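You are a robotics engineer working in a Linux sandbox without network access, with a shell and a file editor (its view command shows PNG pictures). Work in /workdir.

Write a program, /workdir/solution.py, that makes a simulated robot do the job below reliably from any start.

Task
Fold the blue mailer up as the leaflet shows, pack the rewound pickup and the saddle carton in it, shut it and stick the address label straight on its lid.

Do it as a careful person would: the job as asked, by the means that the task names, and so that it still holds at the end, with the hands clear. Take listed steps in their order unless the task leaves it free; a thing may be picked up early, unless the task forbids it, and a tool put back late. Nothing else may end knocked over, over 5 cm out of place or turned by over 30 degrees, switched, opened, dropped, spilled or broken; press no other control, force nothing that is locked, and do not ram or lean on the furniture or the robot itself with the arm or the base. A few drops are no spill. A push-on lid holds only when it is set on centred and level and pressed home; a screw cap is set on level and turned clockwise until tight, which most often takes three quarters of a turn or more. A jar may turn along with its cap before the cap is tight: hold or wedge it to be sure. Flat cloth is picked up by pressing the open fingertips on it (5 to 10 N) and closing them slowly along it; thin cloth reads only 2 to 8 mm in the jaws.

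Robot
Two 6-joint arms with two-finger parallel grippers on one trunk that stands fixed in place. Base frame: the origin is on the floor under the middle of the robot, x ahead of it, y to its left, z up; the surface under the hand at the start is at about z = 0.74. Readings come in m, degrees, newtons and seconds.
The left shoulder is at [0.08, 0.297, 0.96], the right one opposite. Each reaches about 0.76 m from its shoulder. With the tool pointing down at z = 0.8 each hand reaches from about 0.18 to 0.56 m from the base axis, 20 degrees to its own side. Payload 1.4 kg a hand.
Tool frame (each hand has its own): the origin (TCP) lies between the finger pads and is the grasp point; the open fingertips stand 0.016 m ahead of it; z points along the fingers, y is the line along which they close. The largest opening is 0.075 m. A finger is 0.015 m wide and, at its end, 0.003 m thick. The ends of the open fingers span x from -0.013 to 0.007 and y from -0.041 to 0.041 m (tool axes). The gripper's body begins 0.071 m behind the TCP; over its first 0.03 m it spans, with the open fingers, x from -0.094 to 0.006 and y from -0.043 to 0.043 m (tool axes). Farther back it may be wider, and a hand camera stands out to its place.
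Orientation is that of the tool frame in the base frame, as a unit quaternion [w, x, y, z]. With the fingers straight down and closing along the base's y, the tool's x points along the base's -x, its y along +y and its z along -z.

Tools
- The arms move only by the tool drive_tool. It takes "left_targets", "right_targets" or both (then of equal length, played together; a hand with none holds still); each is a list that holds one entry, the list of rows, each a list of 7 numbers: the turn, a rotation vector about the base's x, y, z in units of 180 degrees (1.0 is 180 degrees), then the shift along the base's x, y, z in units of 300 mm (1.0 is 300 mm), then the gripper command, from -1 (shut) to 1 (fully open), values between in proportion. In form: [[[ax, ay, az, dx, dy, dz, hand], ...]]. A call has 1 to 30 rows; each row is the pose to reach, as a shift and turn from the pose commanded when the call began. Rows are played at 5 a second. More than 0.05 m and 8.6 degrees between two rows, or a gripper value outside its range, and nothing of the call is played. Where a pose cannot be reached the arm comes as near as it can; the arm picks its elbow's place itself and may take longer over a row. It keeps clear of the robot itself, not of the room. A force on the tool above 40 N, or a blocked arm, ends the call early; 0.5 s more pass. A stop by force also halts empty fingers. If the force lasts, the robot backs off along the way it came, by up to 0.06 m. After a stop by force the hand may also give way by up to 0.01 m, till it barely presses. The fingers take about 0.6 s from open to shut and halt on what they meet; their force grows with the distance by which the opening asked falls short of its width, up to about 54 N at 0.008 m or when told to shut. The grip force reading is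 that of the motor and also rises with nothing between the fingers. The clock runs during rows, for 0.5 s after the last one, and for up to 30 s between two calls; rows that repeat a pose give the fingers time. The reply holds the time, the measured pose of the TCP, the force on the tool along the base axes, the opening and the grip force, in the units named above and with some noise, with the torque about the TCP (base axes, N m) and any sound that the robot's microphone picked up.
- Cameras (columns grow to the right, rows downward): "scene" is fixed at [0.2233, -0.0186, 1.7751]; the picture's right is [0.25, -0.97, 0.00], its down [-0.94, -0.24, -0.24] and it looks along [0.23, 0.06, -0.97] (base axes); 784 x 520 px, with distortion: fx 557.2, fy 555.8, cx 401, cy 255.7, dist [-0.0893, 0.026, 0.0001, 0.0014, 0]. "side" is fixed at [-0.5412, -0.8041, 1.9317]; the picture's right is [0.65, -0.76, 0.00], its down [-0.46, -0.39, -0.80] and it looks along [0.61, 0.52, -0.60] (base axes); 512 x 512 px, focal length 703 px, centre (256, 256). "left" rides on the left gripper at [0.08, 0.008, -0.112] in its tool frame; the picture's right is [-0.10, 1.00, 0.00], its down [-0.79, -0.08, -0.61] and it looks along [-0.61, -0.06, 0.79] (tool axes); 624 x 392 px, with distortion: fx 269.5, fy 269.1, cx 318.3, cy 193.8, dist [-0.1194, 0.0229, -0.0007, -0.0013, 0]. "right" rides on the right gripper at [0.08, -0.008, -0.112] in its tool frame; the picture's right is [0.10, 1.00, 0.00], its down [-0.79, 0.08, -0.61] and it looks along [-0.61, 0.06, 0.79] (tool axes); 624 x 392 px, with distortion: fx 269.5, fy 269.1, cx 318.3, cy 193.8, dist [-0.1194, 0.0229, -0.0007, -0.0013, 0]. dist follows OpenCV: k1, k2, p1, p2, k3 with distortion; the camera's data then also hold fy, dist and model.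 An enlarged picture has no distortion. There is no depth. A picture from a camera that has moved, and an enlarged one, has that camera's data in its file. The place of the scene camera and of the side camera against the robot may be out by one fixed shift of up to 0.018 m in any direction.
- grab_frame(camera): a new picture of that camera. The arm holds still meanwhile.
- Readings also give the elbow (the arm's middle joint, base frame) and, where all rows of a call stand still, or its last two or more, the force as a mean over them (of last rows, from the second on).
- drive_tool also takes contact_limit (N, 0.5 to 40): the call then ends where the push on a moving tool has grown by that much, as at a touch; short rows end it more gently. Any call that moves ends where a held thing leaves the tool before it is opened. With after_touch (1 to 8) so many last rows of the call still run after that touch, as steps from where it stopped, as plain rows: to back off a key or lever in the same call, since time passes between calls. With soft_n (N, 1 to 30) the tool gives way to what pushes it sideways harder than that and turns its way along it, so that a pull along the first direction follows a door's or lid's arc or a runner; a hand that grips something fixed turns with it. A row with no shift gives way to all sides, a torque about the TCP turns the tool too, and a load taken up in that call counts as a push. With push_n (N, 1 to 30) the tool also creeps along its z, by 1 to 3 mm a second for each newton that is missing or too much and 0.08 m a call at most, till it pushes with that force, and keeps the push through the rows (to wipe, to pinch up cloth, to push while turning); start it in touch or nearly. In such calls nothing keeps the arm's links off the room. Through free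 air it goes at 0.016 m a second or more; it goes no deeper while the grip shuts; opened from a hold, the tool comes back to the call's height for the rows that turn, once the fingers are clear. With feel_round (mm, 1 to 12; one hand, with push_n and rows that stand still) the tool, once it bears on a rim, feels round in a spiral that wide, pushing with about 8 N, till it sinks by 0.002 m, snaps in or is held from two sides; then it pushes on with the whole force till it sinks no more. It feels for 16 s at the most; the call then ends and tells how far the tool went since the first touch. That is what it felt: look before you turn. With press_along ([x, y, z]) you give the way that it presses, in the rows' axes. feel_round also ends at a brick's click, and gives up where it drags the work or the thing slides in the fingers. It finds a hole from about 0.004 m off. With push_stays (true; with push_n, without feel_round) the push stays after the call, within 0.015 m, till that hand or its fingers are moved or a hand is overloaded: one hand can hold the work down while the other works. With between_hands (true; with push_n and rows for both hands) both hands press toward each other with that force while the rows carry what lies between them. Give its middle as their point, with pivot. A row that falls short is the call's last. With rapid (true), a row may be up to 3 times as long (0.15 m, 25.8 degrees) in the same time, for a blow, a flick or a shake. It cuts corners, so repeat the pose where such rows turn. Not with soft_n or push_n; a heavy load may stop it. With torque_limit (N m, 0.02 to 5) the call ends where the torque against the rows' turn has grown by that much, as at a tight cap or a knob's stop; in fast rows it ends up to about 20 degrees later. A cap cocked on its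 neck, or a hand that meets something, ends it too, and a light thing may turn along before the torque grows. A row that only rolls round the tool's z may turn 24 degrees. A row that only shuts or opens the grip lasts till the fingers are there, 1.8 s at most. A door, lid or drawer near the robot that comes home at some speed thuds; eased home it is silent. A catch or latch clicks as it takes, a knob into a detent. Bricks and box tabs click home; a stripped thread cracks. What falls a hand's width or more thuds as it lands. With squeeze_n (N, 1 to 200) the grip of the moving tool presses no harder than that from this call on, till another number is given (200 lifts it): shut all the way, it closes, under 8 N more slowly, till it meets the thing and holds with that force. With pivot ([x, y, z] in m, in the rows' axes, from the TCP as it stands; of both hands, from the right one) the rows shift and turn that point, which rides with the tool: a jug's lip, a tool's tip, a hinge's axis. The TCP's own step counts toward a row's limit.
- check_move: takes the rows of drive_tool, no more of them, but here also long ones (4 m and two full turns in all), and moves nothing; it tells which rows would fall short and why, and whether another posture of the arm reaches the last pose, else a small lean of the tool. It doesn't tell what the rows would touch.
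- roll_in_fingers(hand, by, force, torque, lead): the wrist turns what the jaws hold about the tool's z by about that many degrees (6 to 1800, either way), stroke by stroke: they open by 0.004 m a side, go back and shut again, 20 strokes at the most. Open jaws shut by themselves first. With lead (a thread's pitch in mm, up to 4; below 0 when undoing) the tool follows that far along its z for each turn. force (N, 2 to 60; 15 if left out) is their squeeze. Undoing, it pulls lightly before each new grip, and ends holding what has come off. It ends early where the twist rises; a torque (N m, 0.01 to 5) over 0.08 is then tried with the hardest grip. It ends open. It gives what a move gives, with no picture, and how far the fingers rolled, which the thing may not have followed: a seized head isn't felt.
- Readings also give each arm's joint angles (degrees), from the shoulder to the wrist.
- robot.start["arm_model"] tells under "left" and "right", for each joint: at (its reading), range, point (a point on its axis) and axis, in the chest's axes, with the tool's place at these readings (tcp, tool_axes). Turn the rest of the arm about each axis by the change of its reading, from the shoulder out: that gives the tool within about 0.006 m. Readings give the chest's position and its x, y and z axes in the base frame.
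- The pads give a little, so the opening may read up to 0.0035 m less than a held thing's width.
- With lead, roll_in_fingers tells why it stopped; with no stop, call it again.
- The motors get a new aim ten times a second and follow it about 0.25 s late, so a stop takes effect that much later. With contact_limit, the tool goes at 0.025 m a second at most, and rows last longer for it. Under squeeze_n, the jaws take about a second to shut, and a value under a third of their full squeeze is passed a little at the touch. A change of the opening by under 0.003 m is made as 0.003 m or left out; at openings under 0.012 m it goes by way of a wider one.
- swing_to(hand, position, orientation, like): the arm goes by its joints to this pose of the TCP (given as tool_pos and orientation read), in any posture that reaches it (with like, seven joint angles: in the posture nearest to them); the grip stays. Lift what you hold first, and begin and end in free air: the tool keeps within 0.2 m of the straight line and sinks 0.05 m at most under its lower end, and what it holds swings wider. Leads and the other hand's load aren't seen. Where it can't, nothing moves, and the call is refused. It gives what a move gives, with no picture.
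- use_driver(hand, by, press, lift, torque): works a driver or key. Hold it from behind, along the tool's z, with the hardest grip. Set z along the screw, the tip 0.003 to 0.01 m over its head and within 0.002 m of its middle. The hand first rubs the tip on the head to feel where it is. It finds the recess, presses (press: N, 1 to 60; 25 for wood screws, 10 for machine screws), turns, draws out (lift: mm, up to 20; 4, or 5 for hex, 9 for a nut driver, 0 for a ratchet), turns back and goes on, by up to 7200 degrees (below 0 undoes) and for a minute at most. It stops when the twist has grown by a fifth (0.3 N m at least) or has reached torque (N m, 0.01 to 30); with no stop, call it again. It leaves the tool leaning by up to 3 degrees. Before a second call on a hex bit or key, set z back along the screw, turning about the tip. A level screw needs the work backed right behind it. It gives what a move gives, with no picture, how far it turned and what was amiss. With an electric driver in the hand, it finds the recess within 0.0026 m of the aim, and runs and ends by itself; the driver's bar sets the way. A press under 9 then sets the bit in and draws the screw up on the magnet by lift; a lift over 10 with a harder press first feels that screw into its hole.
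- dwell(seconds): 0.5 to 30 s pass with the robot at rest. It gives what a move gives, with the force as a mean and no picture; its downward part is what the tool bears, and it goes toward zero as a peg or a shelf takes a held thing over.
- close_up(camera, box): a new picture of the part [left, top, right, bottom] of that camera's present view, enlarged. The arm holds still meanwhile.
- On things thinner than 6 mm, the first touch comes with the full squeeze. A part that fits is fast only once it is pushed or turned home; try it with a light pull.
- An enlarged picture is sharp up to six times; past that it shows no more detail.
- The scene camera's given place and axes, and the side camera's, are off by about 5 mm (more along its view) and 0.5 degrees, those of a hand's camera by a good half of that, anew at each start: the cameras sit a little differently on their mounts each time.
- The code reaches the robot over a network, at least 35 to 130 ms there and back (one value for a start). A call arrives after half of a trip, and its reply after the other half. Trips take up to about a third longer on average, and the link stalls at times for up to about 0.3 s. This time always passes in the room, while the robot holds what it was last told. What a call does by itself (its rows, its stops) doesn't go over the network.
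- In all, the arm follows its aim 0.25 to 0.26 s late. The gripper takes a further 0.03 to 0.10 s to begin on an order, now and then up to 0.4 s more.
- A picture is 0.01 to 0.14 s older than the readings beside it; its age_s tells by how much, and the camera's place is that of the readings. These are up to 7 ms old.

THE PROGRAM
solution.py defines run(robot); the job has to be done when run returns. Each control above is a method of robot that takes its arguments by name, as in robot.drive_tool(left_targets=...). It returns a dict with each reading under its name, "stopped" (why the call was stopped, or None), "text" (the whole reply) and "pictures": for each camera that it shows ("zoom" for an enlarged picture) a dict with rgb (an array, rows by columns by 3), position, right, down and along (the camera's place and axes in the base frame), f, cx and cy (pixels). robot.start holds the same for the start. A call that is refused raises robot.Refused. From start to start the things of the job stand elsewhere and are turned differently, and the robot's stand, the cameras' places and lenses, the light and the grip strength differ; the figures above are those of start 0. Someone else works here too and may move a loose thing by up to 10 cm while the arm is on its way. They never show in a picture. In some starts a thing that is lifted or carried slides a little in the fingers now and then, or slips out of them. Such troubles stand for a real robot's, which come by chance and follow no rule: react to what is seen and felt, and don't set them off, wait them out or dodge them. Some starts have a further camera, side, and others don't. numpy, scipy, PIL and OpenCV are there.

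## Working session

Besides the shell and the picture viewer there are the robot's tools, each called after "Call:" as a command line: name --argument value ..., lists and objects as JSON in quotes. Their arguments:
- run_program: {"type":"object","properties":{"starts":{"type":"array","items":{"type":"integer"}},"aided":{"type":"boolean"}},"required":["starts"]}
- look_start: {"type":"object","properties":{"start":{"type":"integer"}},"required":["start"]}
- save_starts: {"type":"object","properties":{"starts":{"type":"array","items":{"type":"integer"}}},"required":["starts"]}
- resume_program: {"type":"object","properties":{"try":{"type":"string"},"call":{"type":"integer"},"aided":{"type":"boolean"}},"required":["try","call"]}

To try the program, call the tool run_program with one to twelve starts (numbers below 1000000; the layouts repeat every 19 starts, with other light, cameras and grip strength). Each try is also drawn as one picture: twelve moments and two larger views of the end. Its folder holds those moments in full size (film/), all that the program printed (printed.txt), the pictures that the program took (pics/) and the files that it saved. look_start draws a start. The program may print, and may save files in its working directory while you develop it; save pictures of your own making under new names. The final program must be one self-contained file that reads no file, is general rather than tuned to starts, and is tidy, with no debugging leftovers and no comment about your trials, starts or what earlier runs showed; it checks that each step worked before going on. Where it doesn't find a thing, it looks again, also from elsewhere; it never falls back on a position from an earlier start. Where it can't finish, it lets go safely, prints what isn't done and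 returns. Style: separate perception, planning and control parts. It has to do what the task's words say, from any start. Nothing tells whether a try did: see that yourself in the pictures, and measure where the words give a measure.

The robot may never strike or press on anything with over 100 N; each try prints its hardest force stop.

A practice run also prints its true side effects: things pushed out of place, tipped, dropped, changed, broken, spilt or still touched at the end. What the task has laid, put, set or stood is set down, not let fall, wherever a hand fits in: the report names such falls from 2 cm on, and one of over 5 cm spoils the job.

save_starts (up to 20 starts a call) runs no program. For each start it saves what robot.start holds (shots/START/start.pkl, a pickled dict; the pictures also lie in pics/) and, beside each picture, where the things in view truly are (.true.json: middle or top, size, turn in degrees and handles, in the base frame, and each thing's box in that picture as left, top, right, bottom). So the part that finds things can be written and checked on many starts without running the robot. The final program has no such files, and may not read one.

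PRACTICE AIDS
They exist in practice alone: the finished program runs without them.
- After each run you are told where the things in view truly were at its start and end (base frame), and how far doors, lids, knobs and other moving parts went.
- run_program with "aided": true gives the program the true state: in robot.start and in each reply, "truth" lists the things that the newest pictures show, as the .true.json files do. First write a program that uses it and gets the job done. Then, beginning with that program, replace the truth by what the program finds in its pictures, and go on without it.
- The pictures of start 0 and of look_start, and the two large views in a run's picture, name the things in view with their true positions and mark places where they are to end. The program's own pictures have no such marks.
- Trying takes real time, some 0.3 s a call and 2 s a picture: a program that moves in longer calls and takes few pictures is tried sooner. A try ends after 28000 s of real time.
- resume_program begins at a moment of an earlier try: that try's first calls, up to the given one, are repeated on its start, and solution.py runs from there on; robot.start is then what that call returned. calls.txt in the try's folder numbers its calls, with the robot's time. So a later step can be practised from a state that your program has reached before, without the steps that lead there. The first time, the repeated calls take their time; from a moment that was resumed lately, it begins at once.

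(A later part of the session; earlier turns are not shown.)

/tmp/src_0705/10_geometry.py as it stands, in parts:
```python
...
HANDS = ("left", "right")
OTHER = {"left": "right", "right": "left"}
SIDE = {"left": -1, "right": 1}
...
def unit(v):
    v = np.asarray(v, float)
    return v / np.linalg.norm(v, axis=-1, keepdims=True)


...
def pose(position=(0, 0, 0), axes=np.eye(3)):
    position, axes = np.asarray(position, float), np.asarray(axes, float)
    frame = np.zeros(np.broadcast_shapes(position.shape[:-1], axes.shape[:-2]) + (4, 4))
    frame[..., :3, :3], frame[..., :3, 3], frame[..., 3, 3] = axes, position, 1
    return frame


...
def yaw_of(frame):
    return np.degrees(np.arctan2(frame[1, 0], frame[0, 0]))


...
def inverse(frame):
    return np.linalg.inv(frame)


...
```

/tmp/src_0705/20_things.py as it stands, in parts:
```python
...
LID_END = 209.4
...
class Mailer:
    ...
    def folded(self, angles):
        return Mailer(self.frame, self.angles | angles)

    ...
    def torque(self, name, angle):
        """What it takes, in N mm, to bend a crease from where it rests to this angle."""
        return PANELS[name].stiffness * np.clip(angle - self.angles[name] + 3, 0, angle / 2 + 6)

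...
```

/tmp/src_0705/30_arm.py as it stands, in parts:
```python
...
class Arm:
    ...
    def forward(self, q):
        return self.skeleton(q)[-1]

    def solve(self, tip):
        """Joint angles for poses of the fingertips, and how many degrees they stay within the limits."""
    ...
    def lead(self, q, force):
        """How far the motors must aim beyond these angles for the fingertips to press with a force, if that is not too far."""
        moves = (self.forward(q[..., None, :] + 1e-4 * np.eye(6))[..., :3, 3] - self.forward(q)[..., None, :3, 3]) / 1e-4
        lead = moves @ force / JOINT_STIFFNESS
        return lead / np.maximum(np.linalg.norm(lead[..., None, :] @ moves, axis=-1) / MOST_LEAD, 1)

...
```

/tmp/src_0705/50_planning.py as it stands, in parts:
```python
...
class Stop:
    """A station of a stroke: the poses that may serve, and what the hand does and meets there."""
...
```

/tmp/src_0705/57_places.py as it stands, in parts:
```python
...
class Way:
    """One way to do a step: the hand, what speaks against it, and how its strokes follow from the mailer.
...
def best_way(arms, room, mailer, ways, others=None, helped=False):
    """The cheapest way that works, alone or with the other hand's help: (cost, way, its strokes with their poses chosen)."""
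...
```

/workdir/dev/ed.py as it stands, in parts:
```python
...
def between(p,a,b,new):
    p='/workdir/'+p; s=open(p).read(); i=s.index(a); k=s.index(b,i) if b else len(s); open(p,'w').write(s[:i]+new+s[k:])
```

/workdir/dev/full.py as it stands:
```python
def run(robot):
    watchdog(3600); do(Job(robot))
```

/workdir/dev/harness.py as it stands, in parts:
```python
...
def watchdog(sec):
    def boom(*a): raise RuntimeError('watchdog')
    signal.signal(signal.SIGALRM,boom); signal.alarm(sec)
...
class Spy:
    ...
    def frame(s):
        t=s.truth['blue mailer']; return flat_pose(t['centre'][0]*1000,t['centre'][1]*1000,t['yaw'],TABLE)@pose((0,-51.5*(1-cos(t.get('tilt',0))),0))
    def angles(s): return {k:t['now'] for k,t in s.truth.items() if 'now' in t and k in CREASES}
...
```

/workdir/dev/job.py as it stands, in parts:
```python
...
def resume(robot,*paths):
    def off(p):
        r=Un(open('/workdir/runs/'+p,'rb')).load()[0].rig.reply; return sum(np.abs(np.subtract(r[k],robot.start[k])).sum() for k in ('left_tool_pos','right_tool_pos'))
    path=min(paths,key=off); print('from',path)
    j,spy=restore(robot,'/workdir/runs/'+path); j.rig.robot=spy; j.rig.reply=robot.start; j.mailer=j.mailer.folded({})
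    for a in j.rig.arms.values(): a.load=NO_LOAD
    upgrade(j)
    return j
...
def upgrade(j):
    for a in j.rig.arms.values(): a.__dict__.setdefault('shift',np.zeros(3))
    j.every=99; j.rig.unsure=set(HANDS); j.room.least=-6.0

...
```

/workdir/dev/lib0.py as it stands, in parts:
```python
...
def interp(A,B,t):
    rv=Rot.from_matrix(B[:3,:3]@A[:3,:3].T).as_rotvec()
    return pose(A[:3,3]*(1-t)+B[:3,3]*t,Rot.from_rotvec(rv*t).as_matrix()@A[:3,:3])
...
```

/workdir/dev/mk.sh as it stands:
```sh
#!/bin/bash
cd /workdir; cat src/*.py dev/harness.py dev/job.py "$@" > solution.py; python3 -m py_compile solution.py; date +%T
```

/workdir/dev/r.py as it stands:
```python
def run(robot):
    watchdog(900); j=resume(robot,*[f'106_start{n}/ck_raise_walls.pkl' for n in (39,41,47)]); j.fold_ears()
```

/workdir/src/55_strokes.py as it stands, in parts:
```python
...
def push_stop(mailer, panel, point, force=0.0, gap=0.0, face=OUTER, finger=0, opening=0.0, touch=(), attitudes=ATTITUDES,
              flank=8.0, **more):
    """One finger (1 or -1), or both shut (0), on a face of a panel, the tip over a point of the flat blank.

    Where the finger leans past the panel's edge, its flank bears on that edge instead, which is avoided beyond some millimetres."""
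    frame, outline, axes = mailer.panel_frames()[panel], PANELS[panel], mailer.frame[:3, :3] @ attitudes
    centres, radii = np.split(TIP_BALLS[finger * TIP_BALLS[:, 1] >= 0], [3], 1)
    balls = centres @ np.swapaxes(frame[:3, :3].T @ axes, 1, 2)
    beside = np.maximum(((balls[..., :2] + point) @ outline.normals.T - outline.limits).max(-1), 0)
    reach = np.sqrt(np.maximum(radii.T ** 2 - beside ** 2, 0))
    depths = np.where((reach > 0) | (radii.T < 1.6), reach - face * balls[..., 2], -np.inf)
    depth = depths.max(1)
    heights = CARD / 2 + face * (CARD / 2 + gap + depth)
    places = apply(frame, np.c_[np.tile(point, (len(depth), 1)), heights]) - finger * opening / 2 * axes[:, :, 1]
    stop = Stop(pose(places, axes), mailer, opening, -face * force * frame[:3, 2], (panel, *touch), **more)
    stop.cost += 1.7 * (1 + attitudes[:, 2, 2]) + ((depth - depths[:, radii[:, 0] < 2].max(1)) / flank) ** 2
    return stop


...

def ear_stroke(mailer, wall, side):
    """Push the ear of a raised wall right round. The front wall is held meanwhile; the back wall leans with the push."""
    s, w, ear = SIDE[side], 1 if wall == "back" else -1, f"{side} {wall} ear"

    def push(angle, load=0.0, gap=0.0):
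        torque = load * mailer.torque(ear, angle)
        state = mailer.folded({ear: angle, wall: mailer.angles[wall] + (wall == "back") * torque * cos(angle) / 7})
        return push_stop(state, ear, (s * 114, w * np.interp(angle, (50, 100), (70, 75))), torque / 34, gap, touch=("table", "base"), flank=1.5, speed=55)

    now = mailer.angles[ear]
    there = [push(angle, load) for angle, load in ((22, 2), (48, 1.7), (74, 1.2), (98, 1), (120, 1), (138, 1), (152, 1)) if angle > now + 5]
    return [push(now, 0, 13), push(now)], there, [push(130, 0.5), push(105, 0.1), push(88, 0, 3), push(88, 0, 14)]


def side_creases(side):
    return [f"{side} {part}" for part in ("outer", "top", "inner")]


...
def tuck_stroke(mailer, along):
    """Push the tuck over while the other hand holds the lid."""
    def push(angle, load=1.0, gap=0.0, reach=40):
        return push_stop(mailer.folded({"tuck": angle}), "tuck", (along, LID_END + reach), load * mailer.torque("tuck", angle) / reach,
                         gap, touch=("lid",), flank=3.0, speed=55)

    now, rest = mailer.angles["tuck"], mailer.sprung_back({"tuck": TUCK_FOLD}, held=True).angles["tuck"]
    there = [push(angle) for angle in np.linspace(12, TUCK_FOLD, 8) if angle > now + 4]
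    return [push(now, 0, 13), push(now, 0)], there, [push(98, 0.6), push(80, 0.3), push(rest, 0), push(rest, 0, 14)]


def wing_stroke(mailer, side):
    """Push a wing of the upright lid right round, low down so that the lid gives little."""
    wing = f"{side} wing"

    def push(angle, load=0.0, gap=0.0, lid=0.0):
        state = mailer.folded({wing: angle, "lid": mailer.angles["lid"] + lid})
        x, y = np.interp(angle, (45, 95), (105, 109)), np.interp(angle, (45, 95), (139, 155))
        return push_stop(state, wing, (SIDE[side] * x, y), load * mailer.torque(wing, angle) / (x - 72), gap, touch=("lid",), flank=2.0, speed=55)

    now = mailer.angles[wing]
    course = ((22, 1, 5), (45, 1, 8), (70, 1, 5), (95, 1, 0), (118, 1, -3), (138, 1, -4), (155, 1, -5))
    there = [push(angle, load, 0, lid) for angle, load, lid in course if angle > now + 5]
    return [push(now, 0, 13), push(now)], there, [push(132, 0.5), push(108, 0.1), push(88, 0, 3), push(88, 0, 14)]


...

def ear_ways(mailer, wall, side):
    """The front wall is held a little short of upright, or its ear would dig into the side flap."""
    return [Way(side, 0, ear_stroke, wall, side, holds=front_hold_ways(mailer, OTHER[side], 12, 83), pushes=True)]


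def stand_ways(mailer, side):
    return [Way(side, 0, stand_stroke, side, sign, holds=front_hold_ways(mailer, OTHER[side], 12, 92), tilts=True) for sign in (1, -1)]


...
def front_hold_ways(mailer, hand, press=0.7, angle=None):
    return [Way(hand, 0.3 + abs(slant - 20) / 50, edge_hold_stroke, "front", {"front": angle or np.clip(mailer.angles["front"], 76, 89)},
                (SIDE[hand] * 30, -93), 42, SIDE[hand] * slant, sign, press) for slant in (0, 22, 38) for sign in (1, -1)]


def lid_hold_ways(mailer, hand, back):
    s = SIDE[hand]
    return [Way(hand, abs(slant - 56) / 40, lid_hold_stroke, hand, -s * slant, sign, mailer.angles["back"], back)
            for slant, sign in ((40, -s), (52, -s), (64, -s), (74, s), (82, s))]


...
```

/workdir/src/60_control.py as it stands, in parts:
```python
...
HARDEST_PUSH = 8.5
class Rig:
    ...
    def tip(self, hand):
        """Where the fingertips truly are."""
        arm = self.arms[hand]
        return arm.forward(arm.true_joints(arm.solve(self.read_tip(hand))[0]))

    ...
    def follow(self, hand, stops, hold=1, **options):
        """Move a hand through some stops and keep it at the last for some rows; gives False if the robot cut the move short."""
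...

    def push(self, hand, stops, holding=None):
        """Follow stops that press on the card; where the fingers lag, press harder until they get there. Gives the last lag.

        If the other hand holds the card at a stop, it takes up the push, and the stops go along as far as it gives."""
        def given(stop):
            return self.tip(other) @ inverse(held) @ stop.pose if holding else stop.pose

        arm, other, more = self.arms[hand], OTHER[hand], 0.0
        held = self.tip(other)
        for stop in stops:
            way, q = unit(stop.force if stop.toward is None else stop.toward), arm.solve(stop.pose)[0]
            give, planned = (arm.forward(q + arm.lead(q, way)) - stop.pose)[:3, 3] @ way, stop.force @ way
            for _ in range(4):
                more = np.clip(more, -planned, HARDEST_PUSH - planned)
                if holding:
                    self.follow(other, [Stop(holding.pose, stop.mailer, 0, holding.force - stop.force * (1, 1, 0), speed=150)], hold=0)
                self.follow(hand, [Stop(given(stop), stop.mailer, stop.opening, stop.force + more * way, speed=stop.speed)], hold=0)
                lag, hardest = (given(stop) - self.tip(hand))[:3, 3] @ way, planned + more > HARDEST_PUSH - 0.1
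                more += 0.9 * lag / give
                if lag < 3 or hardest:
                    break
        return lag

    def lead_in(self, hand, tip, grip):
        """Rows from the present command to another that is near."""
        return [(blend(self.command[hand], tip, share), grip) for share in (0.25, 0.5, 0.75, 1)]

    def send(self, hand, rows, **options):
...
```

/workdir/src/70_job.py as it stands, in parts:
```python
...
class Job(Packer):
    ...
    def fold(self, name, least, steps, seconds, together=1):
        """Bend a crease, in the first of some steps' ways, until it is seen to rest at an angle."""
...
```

```bash
cd /workdir; sed -n 1,58p src/20_things.py | grep -n "tuck\|LID_END\|lid" ; python3 - <<'E'
import sys; sys.path.insert(0,'dev'); from ed import *
S='src/55_strokes.py'
between(S,'def ear_stroke(','def side_creases','''def ear_stroke(mailer, wall, side):
    """Push the ear of a raised wall right round while the other hand holds that wall."""
    ear, point = f"{side} {wall} ear", (SIDE[side] * 114, 76 if wall == "back" else -76)

    def push(angle, load=0.0, gap=0.0):
        return push_stop(mailer.folded({ear: angle}), ear, point, load * mailer.torque(ear, angle) / 34, gap, touch=("table", "base"), flank=2.0, speed=55)

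    now = mailer.angles[ear]
    there = [push(angle, load) for angle, load in ((22, 2), (48, 1.5), (74, 1), (98, 1), (120, 1), (138, 1), (152, 1)) if angle > now + 5]
    return [push(now, 0, 13), push(now)], there, [push(130, 0.5), push(105, 0.1), push(88, 0, 3), push(88, 0, 14)]


''')
between(S,'def ear_ways(','def stand_ways','''def ear_ways(mailer, wall, side):
    """The wall is held a little short of upright, or its ear would dig into the side flap."""
    holds = front_hold_ways(mailer, OTHER[side], 12, 83) if wall == "front" else tuck_hold_ways(mailer, OTHER[side], 84)
    return [Way(side, 0, ear_stroke, wall, side, holds=holds, pushes=True)]


''')
sub(S,'''def lid_hold_ways(''','''def tuck_hold_ways(mailer, hand, back):
    return [Way(hand, 0.3 + abs(slant - 20) / 50, edge_hold_stroke, "tuck", {"back": back}, (SIDE[hand] * 25, LID_END + 32), 42, -SIDE[hand] * slant, sign, 8)
            for slant in (0, 22, 38) for sign in (1, -1)]


def lid_hold_ways(''')
E
cat > /tmp/t.py <<'E'
import sys; sys.path.insert(0,'/workdir/dev'); from off import *
for n in (38,39,41,45,47,48,50,51,53,56):
    j=job(f'106_start{n}/ck_raise_walls.pkl'); upgrade(j); m=j.mailer; P=lambda f:'-' if f is None else f'({f[0,3]:.0f},{f[1,3]:.0f},{yaw_of(f):.0f})'
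    t=time.time(); o=[]
    for side in HANDS:
        c,w,st=best_way(j.rig.arms,j.room,m,tuck_hold_ways(m,OTHER[side],84))
        o.append(f'{side[0]} ear {best_way(j.rig.arms,j.room,m,ear_ways(m,"back",side))[0]:.1f} hold {c:.1f} {w and w.details[4:6]} both {best_way(j.rig.arms,j.room,m,ear_ways(m,"back",side),helped=True)[0]:.1f} |')
    print(n,P(m.frame),*o,f'{time.time()-t:.0f}s',flush=True)
E
python3 /tmp/t.py
```

```text
8:LID_END = 209.4
45:        "lid": Panel("back", (0, 109.4), (0, 1), rectangle(-72.5, 72.5, 109.4, 209.4)),
46:        "tuck": Panel("lid", (0, 209.4), (0, 1), mirrored([(67.3, 209.4)] + arc((46.3, 240.3), 21, 0, 90, 5))),
38 (449,83,-89) l ear 1.3 hold inf None both inf | r ear 1.4 hold inf None both inf | 2s
39 (353,-80,-101) l ear 1.1 hold 0.7 (-38, 1) both 1.7 | r ear inf hold 3.2 (38, 1) both inf | 3s
41 (368,-81,-102) l ear 1.3 hold 0.7 (-38, 1) both 2.0 | r ear 1.4 hold 2.3 (38, 1) both 3.7 | 3s
45 (368,24,-101) l ear 1.1 hold 0.7 (-38, 1) both 1.8 | r ear 1.6 hold 1.3 (38, 1) both 2.9 | 4s
47 (350,53,-99) l ear 1.0 hold 0.7 (-38, 1) both 1.7 | r ear 1.5 hold 1.1 (38, 1) both 2.6 | 3s
48 (368,-63,-100) l ear 1.2 hold 0.7 (-38, 1) both 1.9 | r ear 1.3 hold 2.0 (38, 1) both 3.4 | 4s
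50 (371,-1,-101) l ear 1.2 hold 0.7 (-38, 1) both 1.9 | r ear 3.8 hold 1.8 (38, 1) both 5.6 | 3s
51 (363,-31,-84) l ear 1.2 hold 0.7 (-38, -1) both 1.9 | r ear 1.2 hold 0.7 (38, -1) both 1.9 | 4s
53 (403,84,-90) l ear 1.1 hold inf None both inf | r ear 1.5 hold 0.9 (38, 1) both 2.4 | 3s
56 (369,20,-100) l ear 1.2 hold 0.7 (-38, 1) both 1.8 | r ear 5.8 hold 0.9 (38, 1) both 6.7 | 3s
```

```bash
cd /workdir; python3 - <<'E'
import sys; sys.path.insert(0,'dev'); from ed import *
S='src/55_strokes.py'
sub(S,'''    return [Way(hand, 0.3 + abs(slant - 20) / 50, edge_hold_stroke, "tuck", {"back": back}, (SIDE[hand] * 25, LID_END + 32), 42, -SIDE[hand] * slant, sign, 8)
            for slant in (0, 22, 38) for sign in (1, -1)]''','''    return [Way(hand, slant / 60, edge_hold_stroke, "tuck", {"back": back}, (SIDE[hand] * 32, LID_END + 28), 42, -SIDE[hand] * slant, sign, 8)
            for slant in (22, 40, 58) for sign in (1, -1)]''')
E
python3 /tmp/t.py; dev/mk.sh dev/r.py
```

```text
38 (449,83,-89) l ear 1.3 hold inf None both inf | r ear 1.4 hold 1.7 (58, 1) both 3.0 | 3s
39 (353,-80,-101) l ear 1.1 hold 0.6 (-22, 1) both 1.7 | r ear inf hold 1.0 (58, -1) both inf | 2s
41 (368,-81,-102) l ear 1.3 hold 0.7 (-22, 1) both 2.0 | r ear 1.4 hold 1.0 (58, -1) both 2.4 | 3s
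45 (368,24,-101) l ear 1.1 hold 0.7 (-40, 1) both 1.8 | r ear 1.6 hold 1.0 (58, 1) both 2.6 | 4s
47 (350,53,-99) l ear 1.0 hold 0.7 (-40, 1) both 1.7 | r ear 1.5 hold 1.0 (40, 1) both 2.5 | 3s
48 (368,-63,-100) l ear 1.2 hold 0.7 (-40, 1) both 1.9 | r ear 1.3 hold 1.0 (58, -1) both 2.3 | 4s
50 (371,-1,-101) l ear 1.2 hold 0.7 (-40, 1) both 1.9 | r ear 3.8 hold 1.0 (58, 1) both 4.7 | 3s
51 (363,-31,-84) l ear 1.2 hold 0.7 (-40, -1) both 1.9 | r ear 1.2 hold 0.7 (40, -1) both 1.9 | 4s
53 (403,84,-90) l ear 1.1 hold 1.0 (-58, 1) both 2.1 | r ear 1.5 hold 0.8 (40, 1) both 2.4 | 3s
56 (369,20,-100) l ear 1.2 hold 0.7 (-40, 1) both 1.8 | r ear 5.8 hold 0.8 (40, 1) both 6.6 | 3s
07:18:53
```

Call:
resume_program --try "106_start39" --call 132 --aided true

```text
start 39: the program ran to its end; ended at 575 s after 119 calls; force stops 0; side effects: ret box front is still touched; picture: runs/110_start39/film.png
truly, at the start (base frame, m): blue mailer middle [0.305, -0.059, 0.741], turned -92.0 degrees; rewound pickup middle [0.241, 0.216, 0.748], turned -56.0 degrees; blue mailer inside top [0.309, -0.059, 0.743], turned -92.0 degrees; saddle carton middle [0.501, 0.115, 0.748], turned 38.0 degrees; address label middle [0.454, -0.279, 0.815], turned -86.0 degrees; blue mailer right wall top middle [0.299, -0.204, 0.741], turned to -0.0 degrees (shut 90.0, open 0.0); blue mailer right inner wall middle [0.298, -0.235, 0.741], turned to -0.0 degrees (shut 90.0, open 0.0); blue mailer right outer wall middle [0.3, -0.171, 0.741], turned to -0.0 degrees (shut 90.0, open 0.0); blue mailer right back ear middle [0.38, -0.164, 0.741], turned to 0.0 degrees (shut 90.0, open 0.0); blue mailer right front ear middle [0.222, -0.158, 0.741], turned to -0.0 degrees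 (shut 90.0, open 0.0); label feeder middle [0.497, -0.276, 0.777], turned -86.0 degrees; blue mailer right lid wing middle [0.461, -0.158, 0.741], turned to 0.0 degrees (shut 90.0, open 0.0); blue mailer left front ear middle [0.23, 0.046, 0.741], turned to -0.0 degrees (shut 90.0, open 0.0); blue mailer back wall middle [0.385, -0.062, 0.741], turned to -0.0 degrees (shut 90.0, open 0.0); blue mailer left outer wall middle [0.309, 0.053, 0.741], turned to -0.0 degrees (shut 90.0, open 0.0); blue mailer left wall top middle [0.311, 0.086, 0.741], turned to -0.0 degrees (shut 90.0, open 0.0)
truly, at the end (base frame, m): blue mailer middle [0.336, -0.056, 0.742], turned -107.0 degrees; rewound pickup middle [0.465, 0.249, 0.748], turned 1.0 degrees; blue mailer inside top [0.34, -0.057, 0.743], turned -107.0 degrees; saddle carton middle [0.562, 0.238, 0.748], turned 2.0 degrees; address label middle [0.454, -0.279, 0.815], turned -86.0 degrees; blue mailer right front ear middle [0.28, -0.123, 0.772], turned to 88.1 degrees (shut 90.0, open 0.0); blue mailer right outer wall middle [0.302, -0.163, 0.742], turned to 0.1 degrees (shut 90.0, open 0.0); blue mailer front wall middle [0.283, -0.04, 0.77], turned to 82.2 degrees (shut 90.0, open 0.0); blue mailer left front ear middle [0.328, 0.03, 0.772], turned to 89.8 degrees (shut 90.0, open 0.0); blue mailer right wall top middle [0.293, -0.194, 0.742], turned to 0.7 degrees (shut 90.0, open 0.0); blue mailer right back ear middle [0.345, -0.144, 0.773], turned to 87.4 degrees (shut 90.0, open 0.0); blue mailer right inner wall middle [0.283, -0.224, 0.742], turned to -0.0 degrees (shut 90.0, open 0.0); blue mailer left back ear middle [0.394, 0.012, 0.773], turned to 83.2 degrees (shut 90.0, open 0.0); blue mailer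 left outer wall middle [0.369, 0.051, 0.742], turned to 0.1 degrees (shut 90.0, open 0.0); blue mailer right lid wing middle [0.377, -0.166, 0.848], turned to 0.1 degrees (shut 90.0, open 0.0); blue mailer back wall middle [0.39, -0.073, 0.77], turned to 78.7 degrees (shut 90.0, open 0.0)
truly, parts that move: blue mailer right wall top turns from 90 (shut) to 0 (open) degrees: -0 at the start, -0 to 0.9 on the way, 0.7 at the end; blue mailer right inner wall turns from 90 (shut) to 0 (open) degrees: -0 at the start, -0 to -0 on the way, -0 at the end; blue mailer right outer wall turns from 90 (shut) to 0 (open) degrees: -0 at the start, -0.1 to 0.2 on the way, 0.1 at the end; blue mailer right back ear turns from 90 (shut) to 0 (open) degrees: 0 at the start, -1.4 to 148.9 on the way, 87.4 at the end; blue mailer right front ear turns from 90 (shut) to 0 (open) degrees: -0 at the start, -7.8 to 149.7 on the way, 88.1 at the end; blue mailer right lid wing turns from 90 (shut) to 0 (open) degrees: 0 at the start, 0 to 0.1 on the way, 0.1 at the end; blue mailer left front ear turns from 90 (shut) to 0 (open) degrees: -0 at the start, -7.8 to 153.6 on the way, 89.8 at the end; blue mailer back wall turns from 90 (shut) to 0 (open) degrees: -0 at the start, -0 to 83 on the way, 78.7 at the end
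t ear_stroke['front','left'] (348,-80,-100) 24@-150c-25 36@-150c-28 36@-170c-50
[168] seen l d[1,3,0]y1 front=82 back=80 lfe=0!-8 lbe=82 rfe=0!-8
[169] 2/2 l[-114,-65,25] e[0,-2,0] F[-1,-3,-1] o0.0 M[0,0]y-1t0 rfe=-8/0
[185] push 1.4N H[0,1,0]r[0,0,0]o2.5 l[-54,-33,29] e[0,-3,0] F[0,1,0] o0.0 M[0,0]y-1t0 rfe=-8/0 lfe=153/152
[188] 4/4 l[-99,-23,29] e[3,-2,-1] F[1,2,0] o0.0 M[0,0]y-1t0 rfe=-8/0 lfe=90/88
[189] seen l d[-1,0,-1]y-1 front=82 back=78 lfe=89 lbe=82 rfe=0!-8
CK 189 189
cost inf
r ['back', 'right'] 13 inf
WAY left strokes[] (350,-80,-100)->(340,-60,-110) 23@-162c177 23@-167c172 23@-172c167
[193] seen l d[0,-1,1]y0 front=82 back=78 lfe=89 lbe=83 rfe=0!-8
[194] 4/4 l[-30,-57,43] e[0,0,1] F[-1,0,0] o2.5 M[0,1]y1t0 rfe=-8/0
[195] 3/3 l[-56,-60,43] e[1,3,0] F[1,-1,2] o2.5 M[3,3]y1t0 rfe=-8/0
[196] 4/4 l[-46,-65,78] e[0,-2,-3] F[-1,1,0] o43.9 M[3,3]y1t0 rfe=-8/0
[197] seen l d[0,4,0]y1 front=81 back=77 lfe=89 lbe=83 rfe=0!-8
CK 197 197
WAY left edge_hold_stroke['tuck',(-32,237.4),42,58,1,8] (344,-62,-109) 58@177c7
[199] seen l d[2,2,0]y-0 front=83 back=77 lfe=89 lbe=83
[200] 4/4 l[-34,67,184] e[-2,0,-3] F[-2,1,0] o2.1 M[1,-1]y0t1 back=82/84
[201] 1/1 l[-34,68,180] e[-2,1,-7] F[-1,2,8] o2.1 M[1,-2]y0t0 
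WAY right ear_stroke['back','right'] (345,-64,-110) 36@10c178 36@10c-155 36@-90c-141 24@-90c-138
[203] seen r d[0,-2,1]y0 front=83 back=82 lfe=89 lbe=83 rfe=0!-8
[204] 2/2 r[114,60,27] e[0,1,2] F[0,-2,0] o0.0 M[0,0]y0t0 rfe=-8/0
[218] push 1.2N H[1,-4,0]r[-1,0,0]o2.1 r[50,31,31] e[-2,2,3] F[0,0,2] o0.0 M[-1,0]y0t0 rbe=149/152 rfe=-8/0
[221] 4/4 r[104,22,30] e[-1,0,0] F[-2,0,0] o0.0 M[0,0]y0t0 rbe=88/88 rfe=-8/0
[222] seen r d[0,-1,-1]y-0 front=82 back=83 lfe=89 lbe=83 rfe=0!-8 rbe=86
CK 222 222
cost 4.6
WAY left edge_hold_stroke['front',(-30,-93),42,-38,1,12] (342,-63,-110) 39@-171c175
[226] seen l d[0,-2,0]y1 front=82 back=80 lfe=91 lbe=85 rfe=0!-8 rbe=88
[227] 4/4 l[-28,-55,44] e[2,2,2] F[-1,0,0] o2.5 M[0,3]y1t0 rfe=-8/0
[228] 1/1 l[-32,-55,42] e[-2,1,0] F[-1,1,12] o2.5 M[0,2]y1t0 rfe=-8/0
WAY right ear_stroke['front','right'] (341,-63,-109) 12@-0c23 12@-0c46 36@30c48 48@30c52
[230] seen r d[1,2,0]y0 front=82 back=79 lfe=90 lbe=84 rfe=0!-8 rbe=89
[231] 2/2 r[116,-65,26] e[2,-2,1] F[2,0,0] o0.0 M[-1,0]y0t0 
[247] push 1.0N H[1,1,1]r[0,0,0]o2.5 r[54,-30,30] e[0,0,0] F[2,-1,1] o0.0 M[-1,1]y0t0 rfe=148/152
[250] 4/4 r[102,-21,29] e[0,1,-1] F[0,1,-1] o0.0 M[-1,1]y0t0 rfe=88/88
[251] seen r d[-1,1,0]y0 front=81 back=78 lfe=92 lbe=84 rfe=85 rbe=86
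CK 251 251
```

```bash
cd /workdir; python3 - <<'E'
import sys; sys.path.insert(0,'dev'); from ed import *
S='src/55_strokes.py'; C='src/60_control.py'; J='src/70_job.py'
between(C,'    def push(self','    def lead_in','''    def push(self, hand, stops, holding=None):
        """Follow stops that press on the card; where the fingers lag, press harder until they get there. Gives the last lag.

        If the other hand holds the card at a stop, it takes up the push, the stops go along as far as it gives,
        and the fingers are also kept from straying sideways."""
        def given(stop):
            return self.tip(other) @ inverse(held) @ stop.pose if holding else stop.pose

        arm, other, more, aside = self.arms[hand], OTHER[hand], 0.0, np.zeros(3)
        held = self.tip(other)
        for stop in stops:
            way, q = unit(stop.force if stop.toward is None else stop.toward), arm.solve(stop.pose)[0]
            give, planned = (arm.forward(q + arm.lead(q, way)) - stop.pose)[:3, 3] @ way, stop.force @ way
            for _ in range(4):
                more, aside = np.clip(more, -planned, HARDEST_PUSH - planned), np.clip(aside - aside @ way * way, -8, 8)
                if holding:
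                    self.follow(other, [Stop(holding.pose, stop.mailer, 0, holding.force - stop.force * (1, 1, 0), speed=150)], hold=0)
                self.follow(hand, [Stop(pose(aside) @ given(stop), stop.mailer, stop.opening, stop.force + more * way, speed=stop.speed)], hold=0)
                error = (given(stop) - self.tip(hand))[:3, 3]
                lag, hardest = error @ way, planned + more > HARDEST_PUSH - 0.1
                astray = (error - lag * way) * bool(holding)
                more, aside = more + 0.9 * lag / give, aside + 0.7 * astray
                if (lag < 3 or hardest) and (planned or np.linalg.norm(astray) < 2.5):
                    break
        return lag

''')
sub(S,"-face * force * frame[:3, 2], (panel, *touch), **more)","-face * force * frame[:3, 2], (panel, *touch), toward=-face * frame[:3, 2], **more)")
sub(S,'''    there = [push(angle, load) for angle, load in ((22, 2), (48, 1.5), (74, 1), (98, 1), (120, 1), (138, 1), (152, 1)) if angle > now + 5]
    return [push(now, 0, 13), push(now)], there, [''','''    there = [push(angle, load) for angle, load in ((22, 2), (48, 1.5), (74, 1), (98, 1), (120, 1), (138, 1), (152, 1)) if angle > now + 5]
    return [push(now, 0, 13)], [push(now, 0, 2)] + there, [''')
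sub(S,"    return [push(now, 0, 13), push(now, 0)], there, [push(98","    return [push(now, 0, 13)], [push(now, 0, 2)] + there, [push(98")
sub(S,"    return [push(now, 0, 13), push(now)], there, [push(132","    return [push(now, 0, 13)], [push(now, 0, 2)] + there, [push(132")
sub(S,'''"""Push a wing of the upright lid right round, low down so that the lid gives little."""''','''"""Push a wing of the upright lid right round; while its crease is new and stiff, low down so that the lid gives little."""''')
sub(S,"        x, y = np.interp(angle, (45, 95), (105, 109)), np.interp(angle, (45, 95), (139, 155))\n","        x, y = (np.interp(angle + 4 * now, (45, 95), ends) for ends in ((105, 109), (141, 155)))\n")
E
grep -n "def flap_stop" -A12 src/55_strokes.py | grep -n "toward\|force"; sed -n 120,127p src/50_planning.py
cat > dev/r.py <<'E'
def run(robot):
    watchdog(900); j=resume(robot,'106_start53/ck_347.pkl'); j.loud=1; j.fold('right wing',80,(functools.partial(wing_ways,side='right'),),4)
E
dev/mk.sh dev/r.py
```

```text
10:232-    stop.force = mailer.direction(-s * inward, 0, up)
        trail.append((chosen, came[chosen], tightness[keep]))
        before = axes[chosen]
    place, worst = 0, 0
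    for stop, (chosen, came, tightness) in zip(stops[::-1], trail[::-1]):
        stop.pose, worst, place = stop.poses[chosen[place]], max(worst, tightness[place]), came[place]
    return float(total[0] / len(stops) + worst / 4)


07:22:48
```

Call:
resume_program --try "106_start53" --call 347 --aided true

```text
start 53: the program ran to its end; ended at 965 s after 35 calls; force stops 1, the hardest at 40 N; side effects: ret box front is still touched; picture: runs/111_start53/film.png
truly, at the start (base frame, m): blue mailer middle [0.312, 0.056, 0.741], turned -84.0 degrees; rewound pickup middle [0.512, 0.256, 0.748], turned 128.0 degrees; blue mailer inside top [0.316, 0.057, 0.743], turned -84.0 degrees; saddle carton middle [0.447, 0.356, 0.748], turned -176.0 degrees; address label middle [0.43, -0.232, 0.815], turned -78.0 degrees; blue mailer right front ear middle [0.245, -0.054, 0.741], turned to -0.0 degrees (shut 90.0, open 0.0); blue mailer right outer wall middle [0.324, -0.055, 0.741], turned to -0.0 degrees (shut 90.0, open 0.0); blue mailer right wall top middle [0.328, -0.088, 0.741], turned to -0.0 degrees (shut 90.0, open 0.0); blue mailer right inner wall middle [0.331, -0.119, 0.741], turned to -0.0 degrees (shut 90.0, open 0.0); blue mailer front wall middle [0.233, 0.048, 0.741], turned to 0.0 degrees (shut 90.0, open 0.0); blue mailer right back ear middle [0.402, -0.037, 0.741], turned to 0.0 degrees (shut 90.0, open 0.0); blue mailer back wall middle [0.393, 0.065, 0.741], turned to -0.0 degrees (shut 90.0, open 0.0); blue mailer left front ear middle [0.223, 0.15, 0.741], turned to -0.0 degrees (shut 90.0, open 0.0); blue mailer right lid wing middle [0.481, -0.019, 0.741], turned to 0.0 degrees (shut 90.0, open 0.0); blue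 mailer left outer wall middle [0.3, 0.168, 0.741], turned to -0.0 degrees (shut 90.0, open 0.0); blue mailer lid middle [0.471, 0.074, 0.741], turned to -0.0 degrees (shut 90.0, open 0.0)
truly, at the end (base frame, m): blue mailer middle [0.306, 0.178, 0.741], turned -60.0 degrees; rewound pickup middle [0.293, 0.168, 0.751], turned 120.0 degrees; blue mailer inside top [0.31, 0.18, 0.743], turned -60.0 degrees; saddle carton middle [0.325, 0.186, 0.751], turned 119.0 degrees; address label middle [0.43, -0.232, 0.815], turned -78.0 degrees; blue mailer right lid wing middle [0.371, 0.132, 0.85], turned to 88.8 degrees (shut 90.0, open 0.0); blue mailer front wall middle [0.261, 0.152, 0.77], turned to 89.4 degrees (shut 90.0, open 0.0); blue mailer right wall top middle [0.346, 0.108, 0.8], turned to 80.0 degrees (shut 90.0, open 0.0); blue mailer left front ear middle [0.241, 0.233, 0.769], turned to 89.4 degrees (shut 90.0, open 0.0); blue mailer left wall top middle [0.266, 0.248, 0.8], turned to 80.1 degrees (shut 90.0, open 0.0); blue mailer left inner wall middle [0.268, 0.244, 0.772], turned to 99.1 degrees (shut 90.0, open 0.0); blue mailer left outer wall middle [0.265, 0.25, 0.771], turned to 89.6 degrees (shut 90.0, open 0.0); blue mailer right outer wall middle [0.348, 0.106, 0.771], turned to 89.6 degrees (shut 90.0, open 0.0); blue mailer right inner wall middle [0.344, 0.112, 0.773], turned to 99.2 degrees (shut 90.0, open 0.0); blue mailer right back ear middle [0.372, 0.123, 0.769], turned to 89.4 degrees (shut 90.0, open 0.0); blue mailer right front ear middle [0.321, 0.094, 0.769], turned to 89.4 degrees (shut 90.0, open 0.0)
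truly, parts that move: blue mailer right front ear turns from 90 (shut) to 0 (open) degrees: -0 at the start, -9.3 to 153.1 on the way, 89.4 at the end; blue mailer right outer wall turns from 90 (shut) to 0 (open) degrees: -0 at the start, -0.2 to 90.4 on the way, 89.6 at the end; blue mailer right wall top turns from 90 (shut) to 0 (open) degrees: -0 at the start, -0 to 92.1 on the way, 80 at the end; blue mailer right inner wall turns from 90 (shut) to 0 (open) degrees: -0 at the start, -0 to 110.4 on the way, 99.2 at the end; blue mailer front wall turns from 90 (shut) to 0 (open) degrees: 0 at the start, 0 to 139.3 on the way, 89.4 at the end; blue mailer right back ear turns from 90 (shut) to 0 (open) degrees: 0 at the start, -3 to 131.4 on the way, 89.4 at the end; blue mailer back wall turns from 90 (shut) to 0 (open) degrees: -0 at the start, -0 to 99.2 on the way, 89.6 at the end; blue mailer left front ear turns from 90 (shut) to 0 (open) degrees: -0 at the start, -9.3 to 156.1 on the way, 89.4 at the end
from 106_start53/ck_347.pkl
cost 2.4
WAY left edge_hold_stroke['front',(-30,-93),42,0,1,12] (309,183,-60) 1@-90c180
[354] seen l d[-2,2,0]y1 lw=88
[355] 4/4 l[-30,-54,44] e[0,-1,1] F[-1,-1,1] o2.5 M[1,0]y-0t0 
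[356] 1/1 l[-30,-54,43] e[0,-2,0] F[-1,-1,13] o2.5 M[1,0]y-0t0 
WAY right wing_stroke['right'] (310,185,-59) 60@-10c-106 72@-30c-125 60@-30c-128
[359] seen r d[0,-4,-4]y-1 lw=88
[360] 1/1 r[104,68,88] e[-1,-1,-3] F[0,1,-1] o0.7 M[0,2]y0t0 
[362] push 0.0N H[0,0,0]r[0,0,0]o2.5 r[105,59,89] e[0,0,-2] F[1,9,-2] o0.7 M[0,2]y0t0 
[364] push 1.0N H[0,0,0]r[0,0,0]o2.5 r[103,42,91] e[-2,3,-1] F[2,8,-1] o0.5 M[1,2]y0t2 rw=13/22
[366] push 2.1N H[0,0,0]r[0,0,0]o2.5 r[101,28,89] e[1,5,0] F[-1,-7,1] o0.5 M[0,1]y0t2 rw=29/45
[368] push 3.1N H[0,0,0]r[0,0,0]o2.5 r[98,25,89] e[-2,2,0] F[2,6,-1] o0.5 M[0,1]y0t2 rw=37/45
[370] push 3.6N H[0,-1,0]r[0,0,0]o2.5 r[84,9,92] e[-5,-3,-3] F[4,10,-3] o0.7 M[0,1]y0t2 rw=76/70
[372] push 2.7N H[1,-2,0]r[-1,0,0]o2.5 r[74,10,103] e[0,0,-3] F[3,8,-2] o0.7 M[0,1]y0t0 rw=91/95
[374] push 3.2N H[1,-2,0]r[-1,0,-1]o2.5 r[58,13,106] e[-3,-1,-2] F[1,-1,-1] o0.7 M[0,1]y0t0 rw=117/118
[376] push 2.8N H[1,-2,0]r[-1,0,-1]o2.5 r[50,24,111] e[-1,1,4] F[1,-7,1] o0.7 M[0,1]y0t0 rw=132/138
[378] push 2.6N H[0,-2,0]r[-1,0,-1]o2.5 r[42,34,110] e[0,3,7] F[0,-11,3] o0.7 M[0,1]y0t0 rw=152/155
[381] 4/4 r[90,14,107] e[-1,0,4] F[0,-4,1] o0.7 M[0,1]y0t0 rw=89/88
[382] seen r d[3,0,2]y1 lw=88 rw=88
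CK 382 382
```

```bash
cd /workdir; for n in 45 47 53; do grep -B4 -A2 "!!.*force" runs/106_start$n/log.txt | cut -c1-210; echo; done; grep -c "" runs/106_start*/log.txt; grep -h "!!" runs/106_start*/log.txt | sed 's/\[[0-9]*\]//; s/row [0-9]*//g; s/[0-9.]* m and [0-9.]* deg.*//' | cut -c1-150 | sort | uniq -c | sort -rn
```

```text
WAY left roll_stroke['left',-1] (360,100,-109) 64@-146c-63 65@-135c-55 43@-133c-73 30@-90c-90
[193] seen l d[3,3,-1]y-1 front=82 back=87 lo=46 lt=52!34 li=2!19
[194] 2/2 l[-129,0,64] e[-1,0,-1] F[-1,1,0] o20.2 M[-1,-1]y0t0 lt=34/52 li=19/2
[195] 9/9 l[-81,1,33] e[-1,1,5] F[-1,1,2] o10.8 M[0,-1]y0t0 lo=90/90 lt=69/90 li=107/90
  !![203] stopped in row 3 (left hand): the force on the tool passed its limit at 40 N (the readings are from after the stop); the commanded pose is now the measured one ['stopped in row 3 (left hand): the forc
  !![209] None ['heard: click']
[211] 2/2 l[-80,-13,77] e[-1,-13,-11] F[0,0,-1] o40.3 M[-1,2]y0t0 

[102] seen l d[0,-1,1]y-0 lbe=21 rbe=18
[103] pin 24@-120c157  l[-17,1,-2] e[-7,-9,-6] F[-1,-2,24] o0.0 M[0,0]y0t0 
WAY right raise_stroke['back','right',100,(109,88),45,31,1] (340,54,-100) 15@38c-88 45@32c-68 59@2c-4 59@11c-48
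[105] seen r d[-1,-1,-1]y0 lbe=20 rbe=20
  !![106] stopped in row 28 (left hand): the force on the tool passed its limit at 40 N (the readings are from after the stop); the commanded pose is now the measured one ['stopped in row 28 (left hand): the fo
[106] 10/10 r[103,82,24] e[3,-6,2] F[0,-1,0] o2.0 M[-1,1]y1t0 rbe=46/45
[107] 8/8 r[115,47,29] e[6,-1,-9] F[-2,3,-2] o2.0 M[1,0]y-2t0 rbe=-6/20 back=98/100

[189] UNSEEN l d[0,0,0]y-0 front=85 back=88?12 lo=45!50 lt=51!35 li=3!18
[190] seen s d[-2,2,2]y-1 front=83 back=87 lo=49 lt=50!35 li=3!18
[191] 2/2 l[-125,-1,66] e[-1,-1,-2] F[-2,1,-2] o21.2 M[0,0]y0t0 li=18/3 lt=35/50
[192] 9/9 l[-80,0,32] e[-1,0,4] F[1,-4,3] o8.8 M[1,0]y0t0 lo=90/90 li=112/90 lt=68/90
  !![200] stopped in row 2 (left hand): the force on the tool passed its limit at 40 N (the readings are from after the stop); the commanded pose is now the measured one ['stopped in row 2 (left hand): the forc
  !![206] None ['heard: click']
[208] 2/2 l[-80,-12,78] e[-1,-12,-10] F[0,0,-1] o39.8 M[1,2]y0t0 

runs/106_start38/log.txt:247
runs/106_start39/log.txt:255
runs/106_start41/log.txt:138
runs/106_start45/log.txt:338
runs/106_start47/log.txt:359
runs/106_start48/log.txt:309
runs/106_start50/log.txt:326
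runs/106_start51/log.txt:323
runs/106_start53/log.txt:315
runs/106_start56/log.txt:328
     16   !! None ['heard: click']
      9   !! None ['right hand out of reach, approached as far as the arm can:  (: the arm would meet the other arm; short by 
      9   !! None ['left hand out of reach, approached as far as the arm can:  (: the arm would meet the other arm; short by 
      8   !! stopped in  (left hand): the held thing left the tool; the commanded pose is now the measured one ['stopped in  (left hand): the held thing left 
      8   !! None ['left hand out of reach, approached as far as the arm can:  (: joint 4 at its end (1 is at the shoulder); short by 
      4   !! stopped in  (right hand): the held thing left the tool; the commanded pose is now the measured one ['stopped in  (right hand): the held thing lef
      3   !! stopped in  (left hand): the force on the tool passed its limit at 40 N (the readings are from after the stop); the commanded pose is now the mea
```

```bash
cd /workdir; dev/mk.sh dev/full.py; cp -r src /tmp/src_0732
```

```text
07:31:29
```

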